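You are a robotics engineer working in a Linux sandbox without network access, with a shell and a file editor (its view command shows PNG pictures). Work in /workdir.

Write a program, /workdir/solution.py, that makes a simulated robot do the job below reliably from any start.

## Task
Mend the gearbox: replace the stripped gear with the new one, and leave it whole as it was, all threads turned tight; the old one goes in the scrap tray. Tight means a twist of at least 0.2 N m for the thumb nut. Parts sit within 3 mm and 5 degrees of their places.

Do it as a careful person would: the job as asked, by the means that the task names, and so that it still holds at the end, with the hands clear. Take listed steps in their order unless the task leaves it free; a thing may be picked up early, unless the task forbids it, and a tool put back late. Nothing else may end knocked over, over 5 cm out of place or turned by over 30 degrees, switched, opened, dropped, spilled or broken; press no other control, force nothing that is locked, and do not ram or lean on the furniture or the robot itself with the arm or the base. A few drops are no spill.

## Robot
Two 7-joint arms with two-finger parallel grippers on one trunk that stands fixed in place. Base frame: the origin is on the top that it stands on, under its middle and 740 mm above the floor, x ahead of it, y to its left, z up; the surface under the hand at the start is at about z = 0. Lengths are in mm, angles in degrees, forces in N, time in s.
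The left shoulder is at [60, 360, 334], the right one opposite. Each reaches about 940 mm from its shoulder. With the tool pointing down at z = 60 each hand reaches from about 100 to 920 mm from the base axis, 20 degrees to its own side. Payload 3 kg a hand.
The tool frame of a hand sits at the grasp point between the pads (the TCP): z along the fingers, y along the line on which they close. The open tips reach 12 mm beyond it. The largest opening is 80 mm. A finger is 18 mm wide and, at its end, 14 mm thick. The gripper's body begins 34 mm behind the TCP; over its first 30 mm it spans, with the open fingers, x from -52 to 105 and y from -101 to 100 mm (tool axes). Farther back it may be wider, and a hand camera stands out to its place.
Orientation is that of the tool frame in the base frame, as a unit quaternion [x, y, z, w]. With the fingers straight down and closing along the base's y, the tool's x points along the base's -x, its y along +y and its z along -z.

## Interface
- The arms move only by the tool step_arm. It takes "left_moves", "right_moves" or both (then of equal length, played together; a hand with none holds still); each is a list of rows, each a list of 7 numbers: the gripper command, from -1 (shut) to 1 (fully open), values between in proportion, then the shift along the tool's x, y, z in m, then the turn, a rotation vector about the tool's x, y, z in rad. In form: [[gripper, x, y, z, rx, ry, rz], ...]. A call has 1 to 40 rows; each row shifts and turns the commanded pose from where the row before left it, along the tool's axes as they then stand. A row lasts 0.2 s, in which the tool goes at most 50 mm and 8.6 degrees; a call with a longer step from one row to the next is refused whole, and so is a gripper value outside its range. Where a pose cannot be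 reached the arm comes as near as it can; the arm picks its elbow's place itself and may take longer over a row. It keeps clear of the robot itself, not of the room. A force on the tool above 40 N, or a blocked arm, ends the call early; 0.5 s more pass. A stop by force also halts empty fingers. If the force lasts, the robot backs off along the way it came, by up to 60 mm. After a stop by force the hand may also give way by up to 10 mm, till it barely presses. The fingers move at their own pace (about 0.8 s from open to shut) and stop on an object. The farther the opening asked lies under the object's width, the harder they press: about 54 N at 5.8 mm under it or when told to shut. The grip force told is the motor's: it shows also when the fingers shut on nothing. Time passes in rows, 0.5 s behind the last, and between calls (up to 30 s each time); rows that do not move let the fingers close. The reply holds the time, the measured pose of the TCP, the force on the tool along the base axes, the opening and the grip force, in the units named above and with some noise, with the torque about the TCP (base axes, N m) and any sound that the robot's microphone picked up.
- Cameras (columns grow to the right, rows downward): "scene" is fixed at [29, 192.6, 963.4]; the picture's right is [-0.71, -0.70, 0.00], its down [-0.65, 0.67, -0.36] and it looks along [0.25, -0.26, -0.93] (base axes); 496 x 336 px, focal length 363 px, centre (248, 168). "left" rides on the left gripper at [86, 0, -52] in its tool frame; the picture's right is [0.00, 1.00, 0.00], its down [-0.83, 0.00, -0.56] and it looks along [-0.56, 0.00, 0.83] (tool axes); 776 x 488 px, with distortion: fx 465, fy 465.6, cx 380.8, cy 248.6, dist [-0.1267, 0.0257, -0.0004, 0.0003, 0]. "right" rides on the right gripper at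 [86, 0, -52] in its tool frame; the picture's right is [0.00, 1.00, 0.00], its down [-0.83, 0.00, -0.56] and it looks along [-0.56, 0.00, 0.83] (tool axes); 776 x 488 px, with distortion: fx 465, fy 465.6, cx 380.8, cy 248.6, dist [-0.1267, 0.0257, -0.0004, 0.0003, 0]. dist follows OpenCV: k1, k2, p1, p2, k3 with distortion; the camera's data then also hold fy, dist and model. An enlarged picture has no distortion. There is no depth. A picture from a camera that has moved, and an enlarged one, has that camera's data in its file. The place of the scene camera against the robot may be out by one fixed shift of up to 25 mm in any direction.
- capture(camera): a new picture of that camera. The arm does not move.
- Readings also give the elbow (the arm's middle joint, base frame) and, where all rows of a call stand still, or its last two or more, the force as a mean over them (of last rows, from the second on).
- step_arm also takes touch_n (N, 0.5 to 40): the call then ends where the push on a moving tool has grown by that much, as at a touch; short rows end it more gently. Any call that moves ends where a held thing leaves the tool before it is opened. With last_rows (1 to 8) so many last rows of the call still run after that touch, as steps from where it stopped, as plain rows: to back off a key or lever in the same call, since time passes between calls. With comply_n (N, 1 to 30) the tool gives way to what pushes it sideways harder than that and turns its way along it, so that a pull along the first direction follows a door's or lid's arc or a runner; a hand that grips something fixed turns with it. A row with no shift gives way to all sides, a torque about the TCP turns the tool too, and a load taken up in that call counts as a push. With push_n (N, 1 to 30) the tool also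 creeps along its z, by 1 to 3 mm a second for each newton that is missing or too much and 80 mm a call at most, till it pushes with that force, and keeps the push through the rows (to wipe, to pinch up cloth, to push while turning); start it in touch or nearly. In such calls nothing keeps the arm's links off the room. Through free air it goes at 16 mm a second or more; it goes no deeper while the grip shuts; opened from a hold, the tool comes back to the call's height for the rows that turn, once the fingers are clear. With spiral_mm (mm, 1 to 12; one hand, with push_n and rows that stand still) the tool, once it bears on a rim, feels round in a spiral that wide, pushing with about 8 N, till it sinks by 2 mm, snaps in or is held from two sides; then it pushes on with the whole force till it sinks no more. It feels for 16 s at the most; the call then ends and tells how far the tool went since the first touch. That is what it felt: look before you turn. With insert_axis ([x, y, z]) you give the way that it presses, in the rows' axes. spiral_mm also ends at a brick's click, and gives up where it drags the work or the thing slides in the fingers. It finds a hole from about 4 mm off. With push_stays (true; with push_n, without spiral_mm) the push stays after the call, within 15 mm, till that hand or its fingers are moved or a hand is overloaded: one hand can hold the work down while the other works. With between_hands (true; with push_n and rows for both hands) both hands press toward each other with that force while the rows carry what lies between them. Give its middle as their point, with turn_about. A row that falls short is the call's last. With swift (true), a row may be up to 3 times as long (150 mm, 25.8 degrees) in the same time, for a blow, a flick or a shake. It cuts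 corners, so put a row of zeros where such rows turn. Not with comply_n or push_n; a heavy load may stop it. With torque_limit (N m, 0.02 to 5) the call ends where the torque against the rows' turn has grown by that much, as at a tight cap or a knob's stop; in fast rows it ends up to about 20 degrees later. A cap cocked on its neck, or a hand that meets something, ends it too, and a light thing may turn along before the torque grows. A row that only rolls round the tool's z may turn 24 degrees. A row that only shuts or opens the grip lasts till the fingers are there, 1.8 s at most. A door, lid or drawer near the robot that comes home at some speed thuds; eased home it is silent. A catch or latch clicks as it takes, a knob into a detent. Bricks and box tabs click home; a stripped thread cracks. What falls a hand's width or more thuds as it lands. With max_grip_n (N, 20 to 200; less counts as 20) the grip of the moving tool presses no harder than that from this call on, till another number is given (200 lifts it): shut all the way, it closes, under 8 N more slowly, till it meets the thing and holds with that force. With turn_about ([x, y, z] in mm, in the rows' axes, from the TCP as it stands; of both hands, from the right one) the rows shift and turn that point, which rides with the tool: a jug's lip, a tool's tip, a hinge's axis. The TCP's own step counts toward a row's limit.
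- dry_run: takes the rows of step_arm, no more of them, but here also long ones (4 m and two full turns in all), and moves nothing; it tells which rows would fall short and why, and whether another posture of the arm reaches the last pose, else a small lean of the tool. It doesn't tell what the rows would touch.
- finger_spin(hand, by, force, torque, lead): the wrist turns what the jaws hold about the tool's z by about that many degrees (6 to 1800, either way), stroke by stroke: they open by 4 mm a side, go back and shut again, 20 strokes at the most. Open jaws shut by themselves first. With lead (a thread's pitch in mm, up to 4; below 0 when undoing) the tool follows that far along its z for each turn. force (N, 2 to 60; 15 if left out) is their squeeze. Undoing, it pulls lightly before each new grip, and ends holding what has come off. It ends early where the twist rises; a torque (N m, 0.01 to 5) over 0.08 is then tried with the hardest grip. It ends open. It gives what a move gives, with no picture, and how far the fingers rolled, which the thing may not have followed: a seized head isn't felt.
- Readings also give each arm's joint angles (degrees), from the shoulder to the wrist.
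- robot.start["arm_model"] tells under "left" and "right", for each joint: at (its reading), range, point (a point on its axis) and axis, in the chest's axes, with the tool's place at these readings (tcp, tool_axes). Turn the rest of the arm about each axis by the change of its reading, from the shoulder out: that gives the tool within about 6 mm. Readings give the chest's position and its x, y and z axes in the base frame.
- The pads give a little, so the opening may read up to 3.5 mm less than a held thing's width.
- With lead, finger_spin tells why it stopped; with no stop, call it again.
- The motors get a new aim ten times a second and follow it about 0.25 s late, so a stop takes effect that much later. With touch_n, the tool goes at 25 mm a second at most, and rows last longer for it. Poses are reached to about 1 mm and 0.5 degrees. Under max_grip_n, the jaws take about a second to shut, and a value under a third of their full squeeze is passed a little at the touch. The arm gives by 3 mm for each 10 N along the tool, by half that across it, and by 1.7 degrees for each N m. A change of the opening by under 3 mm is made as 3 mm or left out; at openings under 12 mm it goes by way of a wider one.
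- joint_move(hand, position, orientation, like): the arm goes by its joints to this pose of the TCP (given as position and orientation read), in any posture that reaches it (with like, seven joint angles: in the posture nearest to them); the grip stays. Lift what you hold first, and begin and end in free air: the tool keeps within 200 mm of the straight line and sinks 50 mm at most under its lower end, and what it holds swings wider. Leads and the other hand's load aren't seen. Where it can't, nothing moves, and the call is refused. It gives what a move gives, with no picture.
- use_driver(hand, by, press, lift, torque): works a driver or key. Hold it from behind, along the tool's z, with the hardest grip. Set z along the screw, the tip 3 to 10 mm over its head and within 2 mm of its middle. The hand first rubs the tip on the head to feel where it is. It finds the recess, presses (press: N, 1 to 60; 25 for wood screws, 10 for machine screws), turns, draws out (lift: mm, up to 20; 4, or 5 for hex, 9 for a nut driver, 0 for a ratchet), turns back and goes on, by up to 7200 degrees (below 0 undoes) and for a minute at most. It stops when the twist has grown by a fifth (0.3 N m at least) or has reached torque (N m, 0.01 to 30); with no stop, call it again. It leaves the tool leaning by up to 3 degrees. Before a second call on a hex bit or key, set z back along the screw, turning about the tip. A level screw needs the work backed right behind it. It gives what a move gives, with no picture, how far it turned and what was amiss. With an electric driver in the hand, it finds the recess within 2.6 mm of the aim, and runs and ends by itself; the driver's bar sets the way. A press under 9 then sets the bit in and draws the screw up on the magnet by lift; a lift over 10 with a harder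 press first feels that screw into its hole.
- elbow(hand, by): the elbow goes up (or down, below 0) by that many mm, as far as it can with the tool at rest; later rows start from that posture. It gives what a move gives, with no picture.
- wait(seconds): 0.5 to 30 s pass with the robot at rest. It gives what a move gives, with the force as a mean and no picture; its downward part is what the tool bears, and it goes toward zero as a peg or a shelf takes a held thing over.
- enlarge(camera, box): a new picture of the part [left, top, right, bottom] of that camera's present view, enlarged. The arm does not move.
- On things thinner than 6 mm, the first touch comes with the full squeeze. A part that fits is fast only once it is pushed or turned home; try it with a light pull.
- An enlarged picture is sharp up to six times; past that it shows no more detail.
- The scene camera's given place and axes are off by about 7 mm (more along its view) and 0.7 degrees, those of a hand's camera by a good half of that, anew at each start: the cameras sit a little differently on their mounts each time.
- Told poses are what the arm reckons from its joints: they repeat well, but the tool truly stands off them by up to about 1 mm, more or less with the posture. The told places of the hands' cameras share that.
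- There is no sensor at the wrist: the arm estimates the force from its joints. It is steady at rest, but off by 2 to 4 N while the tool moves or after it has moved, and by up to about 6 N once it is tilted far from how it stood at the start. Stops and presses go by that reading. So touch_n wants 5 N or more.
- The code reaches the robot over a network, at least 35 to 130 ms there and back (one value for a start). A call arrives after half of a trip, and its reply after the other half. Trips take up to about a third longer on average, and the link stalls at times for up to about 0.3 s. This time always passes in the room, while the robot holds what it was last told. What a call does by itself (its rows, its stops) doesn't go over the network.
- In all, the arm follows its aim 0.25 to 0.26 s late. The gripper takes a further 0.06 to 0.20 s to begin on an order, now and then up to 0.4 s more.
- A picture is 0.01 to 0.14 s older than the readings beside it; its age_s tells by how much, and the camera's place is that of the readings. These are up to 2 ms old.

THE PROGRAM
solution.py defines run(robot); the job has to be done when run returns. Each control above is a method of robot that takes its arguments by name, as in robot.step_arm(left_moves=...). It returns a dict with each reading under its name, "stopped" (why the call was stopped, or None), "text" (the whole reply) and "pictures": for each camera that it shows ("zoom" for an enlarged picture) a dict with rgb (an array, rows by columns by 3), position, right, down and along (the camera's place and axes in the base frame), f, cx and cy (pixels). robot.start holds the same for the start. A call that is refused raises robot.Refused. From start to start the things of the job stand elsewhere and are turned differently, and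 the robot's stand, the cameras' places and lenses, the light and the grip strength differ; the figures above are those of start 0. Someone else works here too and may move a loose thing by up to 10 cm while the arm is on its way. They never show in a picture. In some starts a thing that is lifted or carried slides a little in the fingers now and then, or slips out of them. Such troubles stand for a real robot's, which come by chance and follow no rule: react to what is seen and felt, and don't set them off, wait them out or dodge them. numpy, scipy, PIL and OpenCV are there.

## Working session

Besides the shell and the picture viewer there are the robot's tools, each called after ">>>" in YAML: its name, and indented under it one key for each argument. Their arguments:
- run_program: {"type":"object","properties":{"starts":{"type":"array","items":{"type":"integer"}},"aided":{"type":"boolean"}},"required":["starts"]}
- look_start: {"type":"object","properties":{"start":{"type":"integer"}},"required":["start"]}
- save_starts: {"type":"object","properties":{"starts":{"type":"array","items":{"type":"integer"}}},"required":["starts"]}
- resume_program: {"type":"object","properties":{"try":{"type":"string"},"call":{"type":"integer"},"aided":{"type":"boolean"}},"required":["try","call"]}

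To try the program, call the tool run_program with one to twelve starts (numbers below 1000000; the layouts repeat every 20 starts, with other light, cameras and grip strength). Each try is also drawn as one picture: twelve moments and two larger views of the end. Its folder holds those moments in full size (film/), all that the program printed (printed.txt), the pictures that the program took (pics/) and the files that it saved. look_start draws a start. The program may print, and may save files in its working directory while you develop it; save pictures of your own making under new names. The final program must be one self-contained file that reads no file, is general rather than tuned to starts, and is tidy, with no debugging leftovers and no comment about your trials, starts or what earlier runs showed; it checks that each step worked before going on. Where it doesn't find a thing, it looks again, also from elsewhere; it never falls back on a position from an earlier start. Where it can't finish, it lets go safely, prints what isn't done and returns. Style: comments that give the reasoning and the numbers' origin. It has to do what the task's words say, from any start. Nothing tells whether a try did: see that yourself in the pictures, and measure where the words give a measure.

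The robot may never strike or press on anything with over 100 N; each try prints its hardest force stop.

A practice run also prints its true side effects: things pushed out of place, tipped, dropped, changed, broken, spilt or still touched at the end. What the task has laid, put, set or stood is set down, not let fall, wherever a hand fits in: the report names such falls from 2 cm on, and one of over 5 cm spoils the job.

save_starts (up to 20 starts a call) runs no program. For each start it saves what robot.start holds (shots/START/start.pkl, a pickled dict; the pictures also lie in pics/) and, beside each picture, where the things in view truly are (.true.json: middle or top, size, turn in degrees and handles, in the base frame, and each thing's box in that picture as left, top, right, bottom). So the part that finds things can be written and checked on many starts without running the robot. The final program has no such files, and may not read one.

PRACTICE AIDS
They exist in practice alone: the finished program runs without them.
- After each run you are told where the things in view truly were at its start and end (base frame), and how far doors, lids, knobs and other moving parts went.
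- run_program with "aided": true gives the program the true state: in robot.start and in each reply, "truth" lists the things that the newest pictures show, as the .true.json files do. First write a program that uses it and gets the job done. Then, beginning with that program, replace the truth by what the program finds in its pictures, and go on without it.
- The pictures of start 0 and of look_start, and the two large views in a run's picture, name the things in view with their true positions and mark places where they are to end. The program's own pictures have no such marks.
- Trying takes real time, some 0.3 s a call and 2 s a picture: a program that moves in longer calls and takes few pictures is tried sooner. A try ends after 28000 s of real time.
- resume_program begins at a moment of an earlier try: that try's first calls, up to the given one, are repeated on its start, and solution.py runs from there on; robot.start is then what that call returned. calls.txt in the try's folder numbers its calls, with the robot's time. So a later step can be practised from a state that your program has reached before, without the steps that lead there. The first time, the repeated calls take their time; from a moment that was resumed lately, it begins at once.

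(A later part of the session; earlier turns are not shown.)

>>> run_program:
  starts: [16,17,6,12,15,9,2,4,7,8]
  aided: true

```text
start 16: the program ran to its end; ended at 894 s after 405 calls; force stops 0; side effects: none; picture: runs/034_start16/film.png
truly, at the start (base frame, mm): gearbox base middle [227.0, 69.0, 39.0], turned -39.0 degrees; red gear middle [178.0, 108.0, 44.0], turned -39.0 degrees; new gear middle [328.0, -216.0, 22.0], turned 34.0 degrees; blue gear middle [240.0, 58.0, 49.0], turned -39.0 degrees; green gear middle [275.0, 30.0, 49.0], turned -39.0 degrees; clear cover middle [227.0, 69.0, 70.0], turned -39.0 degrees; thumb nut middle [147.0, 133.0, 72.0], turned -39.0 degrees; thumb nut middle [306.0, 5.0, 72.0], turned -39.0 degrees; stripped gear middle [211.0, 86.0, 44.0], turned -39.0 degrees; scrap top [322.0, 333.0, 4.0], turned -82.0 degrees; gearbox leaflet middle [537.0, 27.0, 133.0], turned -84.0 degrees; scrap tray middle [322.0, 333.0, 14.0], turned -82.0 degrees
truly, at the end (base frame, mm): gearbox base middle [225.0, 69.0, 39.0], turned -41.0 degrees; red gear middle [178.0, 110.0, 44.0], turned -40.0 degrees; new gear middle [208.0, 84.0, 44.0], turned 31.0 degrees; blue gear middle [238.0, 58.0, 49.0], turned 58.0 degrees; green gear middle [272.0, 29.0, 49.0], turned -41.0 degrees; clear cover middle [225.0, 70.0, 69.0], turned -41.0 degrees; thumb nut middle [148.0, 136.0, 72.0], turned 146.0 degrees; thumb nut middle [303.0, 3.0, 72.0], turned -176.0 degrees; stripped gear middle [321.0, 339.0, 19.0], turned 15.0 degrees; scrap top [322.0, 333.0, 4.0], turned -82.0 degrees
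the blue gear has moved
the cover stopped 16 mm over its place
The gearbox is mended, and the stripped gear lies in the scr

start 17: the program ran to its end; ended at 901 s after 406 calls; force stops 0; side effects: none; picture: runs/034_start17/film.png
truly, at the start (base frame, mm): gearbox base middle [388.0, -55.0, 39.0], turned -89.0 degrees; red gear middle [387.0, 8.0, 44.0], turned -89.0 degrees; new gear middle [276.0, -301.0, 22.0], turned -124.0 degrees; blue gear middle [388.0, -72.0, 49.0], turned -89.0 degrees; green gear middle [389.0, -117.0, 49.0], turned -89.0 degrees; clear cover middle [388.0, -55.0, 70.0], turned -89.0 degrees; thumb nut middle [387.0, 47.0, 72.0], turned -89.0 degrees; thumb nut middle [389.0, -157.0, 72.0], turned -89.0 degrees; stripped gear middle [391.0, -31.0, 44.0], turned -89.0 degrees; scrap top [296.0, 242.0, 4.0], turned -80.0 degrees; gearbox leaflet middle [583.0, -43.0, 133.0], turned -88.0 degrees; scrap tray middle [296.0, 242.0, 14.0], turned -80.0 degrees; gear board middle [324.0, -244.0, 12.0], turned -95.0 degrees
truly, at the end (base frame, mm): gearbox base middle [386.0, -54.0, 39.0], turned -88.0 degrees; red gear middle [384.0, 9.0, 44.0], turned -91.0 degrees; new gear middle [386.0, -31.0, 44.0], turned -157.0 degrees; blue gear middle [387.0, -71.0, 49.0], turned 9.0 degrees; green gear middle [388.0, -116.0, 49.0], turned -88.0 degrees; clear cover middle [386.0, -54.0, 69.0], turned -88.0 degrees; thumb nut middle [383.0, 48.0, 72.0], turned -104.0 degrees; thumb nut middle [390.0, -156.0, 72.0], turned 114.0 degrees; stripped gear middle [294.0, 248.0, 19.0], turned 15.0 degrees; scrap top [296.0, 242.0, 4.0], turned -80.0 degrees
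the fingers missed the cover
the cover has moved
The gearbox is mended, and the stripped gear lies in the scr

start 6: the program ran to its end; ended at 1095 s after 532 calls; force stops 0; side effects: none; picture: runs/034_start6/film.png
truly, at the start (base frame, mm): gearbox base middle [193.0, -118.0, 39.0], turned -60.0 degrees; red gear middle [161.0, -64.0, 44.0], turned -60.0 degrees; new gear middle [348.0, -356.0, 24.0], turned 68.0 degrees; blue gear middle [201.0, -133.0, 49.0], turned -60.0 degrees; green gear middle [224.0, -172.0, 49.0], turned -60.0 degrees; clear cover middle [193.0, -118.0, 70.0], turned -60.0 degrees; thumb nut middle [142.0, -30.0, 72.0], turned -60.0 degrees; thumb nut middle [244.0, -206.0, 72.0], turned -60.0 degrees; stripped gear middle [184.0, -97.0, 44.0], turned -60.0 degrees; scrap top [292.0, 165.0, 4.0], turned -115.0 degrees; gearbox leaflet middle [579.0, -122.0, 133.0], turned -91.0 degrees; gear board middle [333.0, -328.0, 12.0], turned -82.0 degrees
truly, at the end (base frame, mm): gearbox base middle [193.0, -116.0, 39.0], turned -61.0 degrees; red gear middle [162.0, -61.0, 44.0], turned -61.0 degrees; new gear middle [181.0, -96.0, 44.0], turned -24.0 degrees; blue gear middle [201.0, -130.0, 49.0], turned -61.0 degrees; green gear middle [223.0, -170.0, 49.0], turned -61.0 degrees; clear cover middle [193.0, -116.0, 69.0], turned -61.0 degrees; thumb nut middle [143.0, -27.0, 72.0], turned -58.0 degrees; thumb nut middle [243.0, -205.0, 72.0], turned -159.0 degrees; stripped gear middle [289.0, 167.0, 19.0], turned 135.0 degrees; scrap top [292.0, 165.0, 4.0], turned -115.0 degrees
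The gearbox is mended, and the stripped gear lies in the scr

start 12: the program ran to its end; ended at 1650 s after 803 calls; force stops 0; side effects: none; picture: runs/034_start12/film.png
truly, at the start (base frame, mm): gearbox base middle [259.0, -2.0, 39.0], turned -168.0 degrees; red gear middle [320.0, 12.0, 44.0], turned -168.0 degrees; new gear middle [434.0, -240.0, 22.0], turned -8.0 degrees; blue gear middle [242.0, -5.0, 49.0], turned -168.0 degrees; green gear middle [198.0, -15.0, 49.0], turned -168.0 degrees; clear cover middle [259.0, -2.0, 70.0], turned -168.0 degrees; thumb nut middle [358.0, 20.0, 72.0], turned -168.0 degrees; thumb nut middle [159.0, -23.0, 72.0], turned -168.0 degrees; stripped gear middle [282.0, 0.0, 44.0], turned -168.0 degrees; scrap top [298.0, 244.0, 4.0], turned -152.0 degrees; gearbox leaflet middle [603.0, 71.0, 133.0], turned -95.0 degrees; gear board middle [394.0, -185.0, 12.0], turned -127.0 degrees; scrap tray middle [298.0, 244.0, 14.0], turned -152.0 degrees
truly, at the end (base frame, mm): gearbox base middle [229.0, 9.0, 39.0], turned -176.0 degrees; red gear middle [292.0, 12.0, 44.0], turned -174.0 degrees; new gear middle [252.0, 10.0, 44.0], turned -33.0 degrees; blue gear middle [212.0, 7.0, 49.0], turned -161.0 degrees; green gear middle [168.0, 4.0, 49.0], turned -176.0 degrees; clear cover middle [229.0, 9.0, 69.0], turned -177.0 degrees; thumb nut middle [331.0, 15.0, 72.0], turned -129.0 degrees; thumb nut middle [127.0, 2.0, 72.0], turned -90.0 degrees; stripped gear middle [300.0, 246.0, 19.0], turned -150.0 degrees; scrap top [298.0, 244.0, 4.0], turned -152.0 degrees
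stopped in row 7 (left hand): the held thing left the tool; 
the gearbox was not in its place
the thumb nut was not in its place
stopped in row 6 (left hand): the held thing left the tool; 
the gearbox was not in its place
The gearbox is mended, and the stripped gear lies in the scr

start 15: the program ran to its end; ended at 776 s after 347 calls; force stops 0; side effects: none; picture: runs/034_start15/film.png
truly, at the start (base frame, mm): gearbox base middle [284.0, -121.0, 39.0], turned -47.0 degrees; red gear middle [241.0, -75.0, 44.0], turned -47.0 degrees; new gear middle [359.0, -319.0, 24.0], turned 137.0 degrees; blue gear middle [296.0, -134.0, 49.0], turned -47.0 degrees; green gear middle [327.0, -167.0, 49.0], turned -47.0 degrees; clear cover middle [284.0, -121.0, 70.0], turned -47.0 degrees; thumb nut middle [215.0, -47.0, 72.0], turned -47.0 degrees; thumb nut middle [354.0, -196.0, 72.0], turned -47.0 degrees; stripped gear middle [271.0, -102.0, 44.0], turned -47.0 degrees; scrap top [369.0, 141.0, 4.0], turned 130.0 degrees; gear board middle [403.0, -337.0, 12.0], turned -114.0 degrees; gearbox leaflet middle [609.0, -39.0, 133.0], turned -86.0 degrees; scrap tray middle [369.0, 141.0, 14.0], turned 130.0 degrees
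truly, at the end (base frame, mm): gearbox base middle [284.0, -120.0, 39.0], turned -47.0 degrees; red gear middle [241.0, -74.0, 44.0], turned -48.0 degrees; new gear middle [268.0, -104.0, 44.0], turned 133.0 degrees; blue gear middle [295.0, -133.0, 49.0], turned -64.0 degrees; green gear middle [326.0, -166.0, 49.0], turned -47.0 degrees; clear cover middle [284.0, -121.0, 69.0], turned -47.0 degrees; thumb nut middle [215.0, -45.0, 72.0], turned -153.0 degrees; thumb nut middle [353.0, -195.0, 72.0], turned -148.0 degrees; stripped gear middle [370.0, 140.0, 19.0], turned 0.0 degrees; scrap top [369.0, 141.0, 4.0], turned 130.0 degrees
The gearbox is mended, and the stripped gear lies in the scr

start 9: the program ran to its end; ended at 835 s after 373 calls; force stops 0; side effects: none; picture: runs/034_start9/film.png
truly, at the start (base frame, mm): gearbox base middle [322.0, -80.0, 39.0], turned -68.0 degrees; red gear middle [299.0, -22.0, 44.0], turned -68.0 degrees; new gear middle [408.0, -317.0, 23.0], turned 14.0 degrees; blue gear middle [328.0, -96.0, 49.0], turned -68.0 degrees; green gear middle [345.0, -138.0, 49.0], turned -68.0 degrees; clear cover middle [322.0, -80.0, 70.0], turned -68.0 degrees; thumb nut middle [284.0, 15.0, 72.0], turned -68.0 degrees; thumb nut middle [360.0, -175.0, 72.0], turned -68.0 degrees; stripped gear middle [316.0, -58.0, 44.0], turned -68.0 degrees; scrap top [311.0, 172.0, 4.0], turned 35.0 degrees; gearbox leaflet middle [602.0, 4.0, 133.0], turned -97.0 degrees; gear board middle [343.0, -319.0, 12.0], turned -71.0 degrees; scrap tray middle [311.0, 172.0, 14.0], turned 35.0 degrees
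truly, at the end (base frame, mm): gearbox base middle [323.0, -79.0, 39.0], turned -69.0 degrees; red gear middle [301.0, -20.0, 44.0], turned -69.0 degrees; new gear middle [315.0, -57.0, 44.0], turned 3.0 degrees; blue gear middle [329.0, -94.0, 49.0], turned -69.0 degrees; green gear middle [345.0, -136.0, 49.0], turned -69.0 degrees; clear cover middle [323.0, -79.0, 69.0], turned -69.0 degrees; thumb nut middle [287.0, 17.0, 72.0], turned 142.0 degrees; thumb nut middle [359.0, -174.0, 72.0], turned 150.0 degrees; stripped gear middle [311.0, 179.0, 19.0], turned 15.0 degrees; scrap top [311.0, 172.0, 4.0], turned 35.0 degrees
The gearbox is mended, and the stripped gear lies in the scr

start 2: the program ran to its end; ended at 825 s after 374 calls; force stops 0; side effects: none; picture: runs/034_start2/film.png
truly, at the start (base frame, mm): gearbox base middle [316.0, 56.0, 39.0], turned -116.0 degrees; red gear middle [344.0, 113.0, 44.0], turned -116.0 degrees; new gear middle [224.0, -170.0, 23.0], turned -14.0 degrees; blue gear middle [308.0, 41.0, 49.0], turned -116.0 degrees; green gear middle [288.0, 1.0, 49.0], turned -116.0 degrees; clear cover middle [316.0, 56.0, 70.0], turned -116.0 degrees; thumb nut middle [361.0, 148.0, 72.0], turned -116.0 degrees; thumb nut middle [271.0, -35.0, 72.0], turned -116.0 degrees; stripped gear middle [329.0, 76.0, 44.0], turned -116.0 degrees; scrap top [273.0, 289.0, 4.0], turned -62.0 degrees; gearbox leaflet middle [526.0, 41.0, 133.0], turned -88.0 degrees; scrap tray middle [273.0, 289.0, 14.0], turned -62.0 degrees; gear board middle [218.0, -227.0, 12.0], turned -107.0 degrees
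truly, at the end (base frame, mm): gearbox base middle [316.0, 58.0, 39.0], turned -117.0 degrees; red gear middle [345.0, 114.0, 44.0], turned -125.0 degrees; new gear middle [327.0, 78.0, 44.0], turned 140.0 degrees; blue gear middle [308.0, 43.0, 49.0], turned -137.0 degrees; green gear middle [287.0, 3.0, 49.0], turned -114.0 degrees; clear cover middle [316.0, 58.0, 69.0], turned -117.0 degrees; thumb nut middle [363.0, 148.0, 72.0], turned 36.0 degrees; thumb nut middle [269.0, -32.0, 72.0], turned -145.0 degrees; stripped gear middle [275.0, 291.0, 19.0], turned -150.0 degrees; scrap top [273.0, 289.0, 4.0], turned -62.0 degrees
The gearbox is mended, and the stripped gear lies in the scr

start 4: the program ran to its end; ended at 814 s after 381 calls; force stops 0; side effects: none; picture: runs/034_start4/film.png
truly, at the start (base frame, mm): gearbox base middle [305.0, 7.0, 39.0], turned -72.0 degrees; red gear middle [285.0, 67.0, 44.0], turned -72.0 degrees; new gear middle [341.0, -213.0, 22.0], turned 167.0 degrees; blue gear middle [310.0, -9.0, 49.0], turned -72.0 degrees; green gear middle [324.0, -52.0, 49.0], turned -72.0 degrees; clear cover middle [305.0, 7.0, 70.0], turned -72.0 degrees; thumb nut middle [273.0, 104.0, 72.0], turned -72.0 degrees; thumb nut middle [337.0, -90.0, 72.0], turned -72.0 degrees; stripped gear middle [300.0, 29.0, 44.0], turned -72.0 degrees; scrap top [343.0, 295.0, 4.0], turned -74.0 degrees; gear board middle [353.0, -277.0, 12.0], turned -57.0 degrees; gearbox leaflet middle [588.0, 23.0, 133.0], turned -82.0 degrees; scrap tray middle [343.0, 295.0, 14.0], turned -74.0 degrees
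truly, at the end (base frame, mm): gearbox base middle [304.0, 7.0, 39.0], turned -71.0 degrees; red gear middle [284.0, 66.0, 44.0], turned -68.0 degrees; new gear middle [296.0, 29.0, 44.0], turned 106.0 degrees; blue gear middle [309.0, -9.0, 49.0], turned -70.0 degrees; green gear middle [324.0, -52.0, 49.0], turned -72.0 degrees; clear cover middle [304.0, 7.0, 69.0], turned -71.0 degrees; thumb nut middle [271.0, 104.0, 72.0], turned -85.0 degrees; thumb nut middle [337.0, -90.0, 72.0], turned 158.0 degrees; stripped gear middle [340.0, 300.0, 19.0], turned 15.0 degrees; scrap top [343.0, 295.0, 4.0], turned -74.0 degrees
The gearbox is mended, and the stripped gear lies in the scr

start 7: the program ran to its end; ended at 840 s after 380 calls; force stops 0; side effects: none; picture: runs/034_start7/film.png
truly, at the start (base frame, mm): gearbox base middle [361.0, -71.0, 39.0], turned -89.0 degrees; red gear middle [360.0, -8.0, 44.0], turned -89.0 degrees; new gear middle [294.0, -332.0, 21.0], turned 121.0 degrees; blue gear middle [361.0, -88.0, 49.0], turned -89.0 degrees; green gear middle [362.0, -133.0, 49.0], turned -89.0 degrees; clear cover middle [361.0, -71.0, 70.0], turned -89.0 degrees; thumb nut middle [359.0, 31.0, 72.0], turned -89.0 degrees; thumb nut middle [363.0, -173.0, 72.0], turned -89.0 degrees; stripped gear middle [364.0, -48.0, 44.0], turned -89.0 degrees; scrap top [296.0, 192.0, 4.0], turned -113.0 degrees; gear board middle [353.0, -271.0, 12.0], turned -89.0 degrees; gearbox leaflet middle [575.0, -79.0, 133.0], turned -92.0 degrees; scrap tray middle [296.0, 192.0, 14.0], turned -113.0 degrees
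truly, at the end (base frame, mm): gearbox base middle [362.0, -69.0, 39.0], turned -90.0 degrees; red gear middle [362.0, -6.0, 44.0], turned -90.0 degrees; new gear middle [362.0, -46.0, 44.0], turned 91.0 degrees; blue gear middle [362.0, -86.0, 49.0], turned -73.0 degrees; green gear middle [363.0, -131.0, 49.0], turned -89.0 degrees; clear cover middle [363.0, -69.0, 69.0], turned -90.0 degrees; thumb nut middle [362.0, 33.0, 72.0], turned -115.0 degrees; thumb nut middle [363.0, -171.0, 72.0], turned 125.0 degrees; stripped gear middle [295.0, 192.0, 19.0], turned -75.0 degrees; scrap top [296.0, 192.0, 4.0], turned -113.0 degrees
the stripped gear has moved
The gearbox is mended, and the stripped gear lies in the scr

start 8: the program ran to its end; ended at 772 s after 367 calls; force stops 0; side effects: none; picture: runs/034_start8/film.png
truly, at the start (base frame, mm): gearbox base middle [263.0, -23.0, 39.0], turned -141.0 degrees; red gear middle [312.0, 16.0, 44.0], turned -141.0 degrees; new gear middle [404.0, -227.0, 24.0], turned -128.0 degrees; blue gear middle [250.0, -34.0, 49.0], turned -141.0 degrees; green gear middle [215.0, -63.0, 49.0], turned -141.0 degrees; clear cover middle [263.0, -23.0, 70.0], turned -141.0 degrees; thumb nut middle [343.0, 41.0, 72.0], turned -141.0 degrees; thumb nut middle [184.0, -88.0, 72.0], turned -141.0 degrees; stripped gear middle [283.0, -11.0, 44.0], turned -141.0 degrees; scrap top [346.0, 279.0, 4.0], turned -122.0 degrees; gearbox leaflet middle [607.0, -15.0, 133.0], turned -87.0 degrees; gear board middle [398.0, -222.0, 12.0], turned -128.0 degrees; scrap tray middle [346.0, 279.0, 14.0], turned -122.0 degrees
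truly, at the end (base frame, mm): gearbox base middle [263.0, -21.0, 39.0], turned -142.0 degrees; red gear middle [313.0, 17.0, 44.0], turned -143.0 degrees; new gear middle [282.0, -8.0, 44.0], turned -106.0 degrees; blue gear middle [250.0, -32.0, 49.0], turned -126.0 degrees; green gear middle [215.0, -59.0, 49.0], turned -142.0 degrees; clear cover middle [264.0, -21.0, 69.0], turned -143.0 degrees; thumb nut middle [344.0, 41.0, 72.0], turned 148.0 degrees; thumb nut middle [183.0, -84.0, 72.0], turned -168.0 degrees; stripped gear middle [346.0, 280.0, 19.0], turned -149.0 degrees; scrap top [346.0, 279.0, 4.0], turned -122.0 degrees
The gearbox is mended, and the stripped gear lies in the scr
```

```bash
cd /workdir/runs && for d in 034_start*; do echo -n "$d: "; grep -E '> wring|SCREW_ON' $d/log.txt | sed -E 's/.*wring //; s/.*SCREW_ON.*/|/' | tr '\n' ' '; echo; done; grep -n '' 034_start12/log.txt | grep -E 'PRINT|SCREW|see_box|see_fitted thumb|> wring|STOP' | awk -F'[][ ]' '$2>=290' | cut -c1-170 | head -70
```

```text
034_start12: | 0.43 0.36 | | | 0.28 0.36 0.26 0.32 | | | 0.12 0.02 0.26 0.38 0.38 
034_start15: | 0.52 0.42 | 0.4 0.42 
034_start16: | 0.4 0.45 | 0.54 0.35 
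034_start17: | 0.39 0.3 0.57 | 0.11 0.32 0.33 
034_start2: | 0.44 0.41 | 0.31 0.39 
034_start4: | 0.35 0.2 0.42 | 0.46 0.31 
034_start6: | 0.48 0.45 | 0.59 0.56 
034_start7: | 0.6 0.48 | 0.48 0.42 
034_start8: | 0.59 0.49 | 0.42 0.53 
034_start9: | 0.4 0.62 | 0.34 0.41 
444:[303 697s]   see_box gearbox True at [257.  -2.  38.] err [ 0.4 -0.7 -0.6] yaw -0.7 tilt 0.3/0   0.4s [0.76,red0.79,new0.78,blu0.7,gre0.65,cov0.66,thu0.85]
445:[303 697s]   see_fitted thumb nut True at [357.  20.  72.] err [ 0.1 -0.8 -0.4] yaw -0.0 tilt 0.3/0 h 0.0  0.0s [0.85]
462:[317 711s]   -> wring 0.43
476:[329 723s]   -> wring 0.36
479:[331 724s]   see_box gearbox True at [258.  -1.  39.] err [ 0.5 -0.1 -0.2] yaw 0.4 tilt 0.1/0   0.5s [0.8,red0.78,new0.8,blu0.63,gre0.67,cov0.74,thu0.83]
480:[331 724s]   see_fitted thumb nut True at [357.  21.  72.] err [ 0.1 -0.1  0.5] yaw 0.0 tilt 0.1/0 h 0.0  0.0s [0.83]
481:[331 724s] SCREW_ON thumb nut
495:[339 738s]   see_box gearbox True at [258.  -1.  39.] err [ 1.  -0.   0.1] yaw 0.6 tilt 0.7/0   0.3s [0.62,red0.0,new0.0,blu0.65,gre0.72,cov0.68,thu0.0]
499:[342 742s]    l n=6 {'touch_n': 6} [159.6 -22.5  91.9] yaw 152.7 tilt 0.7 w 24.0 F [1.0, -0.8, 1.2] T 0.11 j [   0   19   66  154  -46   24 -100] ely 285 STOP stopped
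500:[343 743s]    l n=5 {'touch_n': 9} [159.6 -22.4  91.9] yaw 152.7 tilt 0.7 w 24.0 F [1.1, -0.7, 1.0] T 0.05 j [   0   19   66  154  -46   24 -100] ely 285 STOP stopped
502:[344 746s]    l n=2 {'push_n': 6, 'spiral_mm': 3, 'insert_axis': [-0.002830539441648109, -0.011657984480008314, 0.9999280371328393]} [157.9 -22.7  85.4] yaw 152.6 til
510:[348 750s]   see_box gearbox True at [258.  -1.  39.] err [ 0.9 -0.5  0.2] yaw 0.3 tilt 0.6/0   0.4s [0.68,red0.0,new0.0,blu0.71,gre0.75,cov0.62,thu0.0,thu0.53]
511:[348 750s]   see_fitted thumb nut True at [158. -23.  79.] err [0.2 0.2 0.8] yaw 0.0 tilt 0.6/0 h 5.9  0.0s [0.58]
582:[418 922s]    l n=7 {'max_grip_n': 25} [161.6 -24.   81.8] yaw 139.7 tilt 0.2 w 0.0 F [0.1, -1.3, 0.0] T 0.09 j [   4   21   61  153  -48   24 -111] ely 276 STOP stop
583:[418 922s] PRINT stopped in row 7 (left hand): the held thing left the tool; the commanded pose is now the measured one
590:[422 937s] SCREW_ON thumb nut
595:[424 943s]   see_box gearbox False at [258.  -1.  39.] err [11.9 -4.5  0.2] yaw 4.3 tilt 0.6/0   0.2s [0.11]
600:[426 949s] PRINT the gearbox was not in its place
602:[426 949s] SCREW_ON thumb nut
607:[428 957s]   see_box gearbox True at [246.   3.  39.] err [ 0.3  0.1 -0. ] yaw 0.0 tilt 0.5/0   0.4s [0.64,red0.0,new0.0,blu0.75,gre0.72,cov0.64,thu0.0,thu0.66]
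608:[428 957s]   see_fitted thumb nut True at [145. -11.  73.] err [0.4 0.1 0.9] yaw -0.0 tilt 0.5/0 h 0.0  0.0s [0.66]
624:[440 977s]   see_box gearbox True at [246.   3.  39.] err [ 0.2 -0.7 -0.4] yaw -0.1 tilt 0.6/0   0.4s [0.61,red0.0,new0.0,blu0.76,gre0.71,cov0.65,thu0.0,thu0.67]
625:[440 977s]   see_fitted thumb nut True at [145. -10.  73.] err [ 0.4 -0.5  0.7] yaw 0.0 tilt 0.6/0 h 0.0  0.0s [0.69]
642:[454 992s]   -> wring 0.28
656:[466 1004s]   -> wring 0.36
670:[478 1016s]   -> wring 0.26
684:[490 1028s]   -> wring 0.32
687:[492 1029s]   see_box gearbox True at [246.   4.  39.] err [ 1.1 -0.1 -0.4] yaw -0.3 tilt 0.6/0   0.4s [0.7,red0.0,new0.0,blu0.78,gre0.76,cov0.61,thu0.0,thu0.43]
688:[492 1029s]   see_fitted thumb nut False at [145.  -9.  73.] err [1.2 0.6 0.6] yaw -0.0 tilt 0.6/0 h 0.0  0.0s [0.43]
693:[494 1037s] PRINT the thumb nut was not in its place
695:[494 1037s] SCREW_ON thumb nut
703:[498 1047s]   see_box gearbox True at [246.   4.  39.] err [ 1.1 -0.5 -0. ] yaw -0.4 tilt 0.4/0   0.4s [0.71,red0.0,new0.0,blu0.83,gre0.75,cov0.67,thu0.0,thu0.7]
704:[498 1047s]   see_fitted thumb nut True at [145. -10.  73.] err [1.2 0.1 1.2] yaw -0.0 tilt 0.4/0 h 0.0  0.0s [0.72]
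708:[500 1051s] UNSCREW thumb nut
819:[609 1294s]   see_box gearbox True at [245.   4.  38.] err [ 0.9  0.1 -0.6] yaw 0.3 tilt 0.4/0   0.2s [0.75,red0.0,new0.0,blu0.87,gre0.69,cov0.74,thu0.0]
823:[611 1296s]   see_box gearbox True at [245.   4.  38.] err [ 0.6 -0.2 -1.1] yaw 0.2 tilt 0.6/0   0.2s [0.74,red0.0,new0.0,blu0.83,gre0.71,cov0.76,thu0.0]
827:[614 1300s]    l n=6 {'touch_n': 6} [145.2  -8.2  87.5] yaw -162.3 tilt 1.4 w 23.0 F [0.8, -0.2, 1.2] T 0.03 j [ 18   8  53 159 -20  16 -72] ely 267 STOP stopped in r
836:[618 1304s]   see_box gearbox True at [245.   5.  39.] err [ 0.8  0.6 -0.1] yaw 0.4 tilt 0.4/0   0.3s [0.67,red0.0,new0.0,blu0.77,gre0.73,cov0.69,thu0.0,thu0.74]
837:[618 1304s]   see_fitted thumb nut True at [144.  -9.  79.] err [0.9 0.4 1.2] yaw -0.0 tilt 0.4/0 h 6.2  0.0s [0.73]
928:[708 1507s]    l n=6 {'max_grip_n': 25} [145.9 -11.   82.7] yaw 148.6 tilt 0.3 w 0.0 F [1.5, -1.5, 0.6] T 0.12 j [   6   16   62  156  -44   21 -103] ely 275 STOP sto
929:[708 1507s] PRINT stopped in row 6 (left hand): the held thing left the tool; the commanded pose is now the measured one
936:[712 1522s] SCREW_ON thumb nut
941:[714 1528s]   see_box gearbox False at [245.   5.  39.] err [14.8 -3.4 -0.1] yaw 3.4 tilt 0.4/0   0.1s [0.21]
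946:[716 1535s] PRINT the gearbox was not in its place
948:[716 1535s] SCREW_ON thumb nut
953:[718 1542s]   see_box gearbox True at [230.   7.  40.] err [ 0.5 -0.5  1. ] yaw 0.1 tilt 0.4/0   0.3s [0.58,red0.0,new0.0,blu0.75,gre0.74,cov0.74,thu0.0,thu0.73]
954:[718 1542s]   see_fitted thumb nut True at [129.   1.  74.] err [ 0.8 -0.5  0.7] yaw -0.0 tilt 0.4/0 h 0.0  0.0s [0.71]
970:[730 1562s]   see_box gearbox True at [231.   8.  40.] err [ 0.6 -0.2  1.1] yaw -0.4 tilt 0.2/0   0.3s [0.66,red0.0,new0.0,blu0.77,gre0.77,cov0.51,thu0.0,thu0.8]
971:[730 1562s]   see_fitted thumb nut True at [129.   1.  73.] err [ 0.8 -0.8  1.5] yaw 0.0 tilt 0.2/0 h 0.0  0.0s [0.8]
988:[744 1577s]   -> wring 0.12
1002:[756 1588s]   -> wring 0.02
1016:[768 1600s]   -> wring 0.26
1030:[780 1614s]   -> wring 0.38
1044:[792 1625s]   -> wring 0.38
1047:[794 1627s]   see_box gearbox True at [230.   8.  39.] err [ 1.  -0.9  0.4] yaw -0.5 tilt 0.4/0   0.3s [0.63,red0.0,new0.0,blu0.78,gre0.75,cov0.72,thu0.0,thu0.64]
1048:[794 1627s]   see_fitted thumb nut True at [128.   2.  73.] err [1.4 0.  1.4] yaw -0.0 tilt 0.4/0 h 0.0  0.0s [0.66]
1058:[799 1640s]   see_box gearbox True at [230.   8.  38.] err [ 0.7 -0.6 -0.7] yaw -0.9 tilt 0.6/0   0.5s [0.79,red0.77,new0.73,blu0.72,gre0.63,cov0.81,thu0.83,thu0.75]
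1064:[799 1640s]   see_fitted thumb nut True at [332.  14.  71.] err [ 0.9 -1.  -1.2] yaw -0.0 tilt 0.6/0 h 0.0  0.0s [0.83]
1065:[799 1640s]   see_fitted thumb nut True at [128.   3.  73.] err [1.2 0.9 0.8] yaw -0.0 tilt 0.6/0 h 0.0  0.0s [0.75]
1066:[799 1640s] PRINT The gearbox is mended, and the stripped gear lies in the scrap tray.
```

```bash
cd /workdir/runs && grep -E '^\[(35[0-9]|3[6-9][0-9]|40[0-9]|41[0-8]) ' 034_start12/log.txt | grep max_grip | sed -E 's/.*\} \[ *([-0-9. ]+)\] yaw ([-0-9.]+).* w ([0-9.]+) F (\[[^]]*\]) T ([-0-9.]+).*/\1 w\3 \4 T\5/' | paste - - | cut -c1-200; echo; grep -E '^\[(6[6-9][0-9]|70[0-8]) ' 034_start12/log.txt | grep max_grip | sed -E 's/.*\} \[ *([-0-9. ]+)\] yaw ([-0-9.]+).* w ([0-9.]+) F (\[[^]]*\]) T ([-0-9.]+).*/\1 w\3 \4 T\5/' | paste - - | cut -c1-200; grep -E '^\[(41[5-8]) ' 034_start12/log.txt | cut -c1-170
```

```text
157.9 -21.8  85.5 w23.5 [-0.9, -1.0, 0.8] T0.01	157.7 -22.2  86.4 w23.5 [0.9, 0.3, 2.0] T0.01
158.1 -22.5  86.  w23.5 [0.4, -0.7, 0.7] T0.04	157.8 -22.1  85.9 w23.5 [-0.5, -1.7, 0.2] T0.02
157.9 -22.3  85.7 w23.5 [-1.1, -0.2, 0.9] T-0.01	157.8 -22.7  85.9 w23.5 [1.7, 1.7, 1.8] T0.04
157.1 -22.5  85.8 w23.5 [1.1, 2.0, 0.3] T-0.05	157.2 -22.2  84.7 w23.3 [-3.3, -2.8, 1.1] T0.06
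157.7 -22.8  84.8 w23.5 [-3.3, 2.3, 8.4] T0.08	157.9 -22.9  85.1 w23.5 [-0.6, -1.3, 0.6] T-0.06
157.5 -21.8  84.2 w23.8 [-1.7, -0.1, 0.3] T0.02	157.5 -22.1  83.7 w23.8 [-3.1, 0.1, 0.7] T0.15
157.5 -21.9  83.8 w23.8 [-3.2, 2.0, 5.4] T0.03	157.7 -22.8  84.  w23.8 [-1.2, -0.8, 0.2] T0.03
157.9 -22.5  84.  w24.0 [-4.1, -1.1, 0.9] T0.11	157.4 -22.4  83.7 w24.0 [-3.1, -1.2, 0.3] T0.09
156.8 -22.4  83.8 w24.2 [-2.5, -1.4, 1.0] T-0.03	157.3 -21.9  82.7 w24.2 [-4.1, -1.3, 0.8] T0.1
157.5 -22.8  82.8 w24.2 [-3.1, -2.2, 2.0] T-0.03	157.6 -22.8  83.  w24.2 [-3.7, -2.7, 0.0] T0.08
157.2 -23.   82.8 w23.3 [-4.0, -0.8, 0.7] T-0.07	157.3 -22.9  82.3 w23.5 [-2.4, -2.4, 1.4] T0.06
157.1 -23.   82.6 w23.5 [-2.8, -4.9, 1.0] T0.08	157.2 -23.2  82.2 w23.5 [-3.4, -1.8, 0.3] T0.07
156.4 -22.3  81.9 w23.5 [-2.1, 1.7, 2.1] T0.05	156.7 -22.9  81.7 w23.3 [-3.8, 0.5, 3.9] T0.08
156.6 -23.2  81.4 w23.5 [-2.6, -3.6, 1.1] T0.01	156.9 -23.1  80.3 w23.5 [-3.8, -2.3, 1.1] T0.08
156.8 -22.9  80.4 w23.3 [-3.1, -1.9, -0.1] T-0.02	156.8 -23.   81.2 w23.5 [-4.2, -2.9, 0.9] T0.1
157.7 -23.4  80.6 w24.0 [-1.7, -0.9, 0.7] T0.27	157.3 -23.9  81.8 w24.0 [-2.1, -2.6, 4.3] T0.11
158.4 -24.9  81.7 w23.5 [0.3, -3.6, 4.2] T0.23	161.6 -24.   81.8 w0.0 [0.1, -1.3, 0.0] T0.09

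143.6  -9.   84.  w24.2 [-0.3, -4.4, 0.0] T0.19	143.3  -9.   84.2 w23.5 [-0.3, -1.9, 1.1] T0.02
144.3  -9.6  84.1 w23.5 [-0.6, -4.9, 0.1] T0.11	143.1  -8.4  83.  w24.2 [-4.1, -1.2, 0.6] T0.08
143.2  -8.5  83.5 w23.5 [-2.6, -1.4, 0.5] T0.16	143.7  -9.1  83.6 w23.8 [-1.3, 0.8, 2.3] T0.03
142.7  -8.2  82.8 w24.2 [-4.8, -2.0, 1.5] T0.09	142.9  -8.6  83.5 w23.5 [-3.9, -0.3, 0.8] T-0.03
143.3  -9.5  83.2 w24.0 [-2.3, -3.6, 1.4] T0.05	142.6  -8.6  82.3 w24.2 [-3.5, 2.7, 8.1] T0.11
142.8  -8.5  82.8 w23.5 [-4.1, -2.5, 0.4] T0.06	143.5  -9.9  83.1 w23.3 [-1.9, -1.8, 0.8] T-0.03
143.3  -9.5  83.3 w24.0 [-1.4, -1.5, 0.5] T0.09	142.7  -9.6  82.9 w24.2 [-5.2, -3.0, 0.9] T0.04
142.9  -8.9  81.5 w23.3 [-4.3, -0.7, 1.2] T0.0	143.2 -10.3  82.5 w23.3 [-2.5, -2.9, 0.8] T0.07
143.2  -9.9  81.8 w23.3 [-1.9, -2.4, 0.7] T0.11	141.7  -9.5  81.9 w23.3 [-3.1, -1.8, 1.5] T0.11
142.3  -9.6  82.2 w23.3 [-3.7, -1.1, 0.7] T0.15	142.2 -10.3  82.7 w23.3 [-3.8, -3.9, 0.9] T0.16
142.5 -10.5  81.8 w23.3 [-5.9, -2.8, 0.6] T0.12	142.1 -10.8  81.9 w23.3 [-5.8, -4.8, 0.6] T0.06
142.7 -10.3  81.1 w23.3 [-5.3, -1.6, 1.2] T0.09	142.5  -9.1  81.6 w23.3 [-5.2, -2.1, 1.6] T0.09
145.9 -11.   82.7 w0.0 [1.5, -1.5, 0.6] T0.12	
[415 914s]    l n=6  [158.  -22.5  81.1] yaw -151.1 tilt 0.3 w 33.1 F [-0.4, 1.9, 0.3] T -0.06 j [ 18  14  50 155 -33  19 -52] ely 260 
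[416 917s]    l n=7 {'max_grip_n': 25} [158.4 -24.9  81.7] yaw 140.5 tilt 0.1 w 23.5 F [0.3, -3.6, 4.2] T 0.23 j [   5   20   61  153  -48   24 -110] ely 275 
[417 919s]    l n=6  [158.  -22.9  81.2] yaw -151.5 tilt 0.2 w 33.8 F [-1.0, 1.5, -1.2] T 0.04 j [ 19  14  49 155 -34  19 -52] ely 259 
[418 922s]    l n=7 {'max_grip_n': 25} [161.6 -24.   81.8] yaw 139.7 tilt 0.2 w 0.0 F [0.1, -1.3, 0.0] T 0.09 j [   4   21   61  153  -48   24 -111] ely 276 STOP stopped 
[418 922s] PRINT stopped in row 7 (left hand): the held thing left the tool; the commanded pose is now the measured one
[418 922s] BACK_OFF
```

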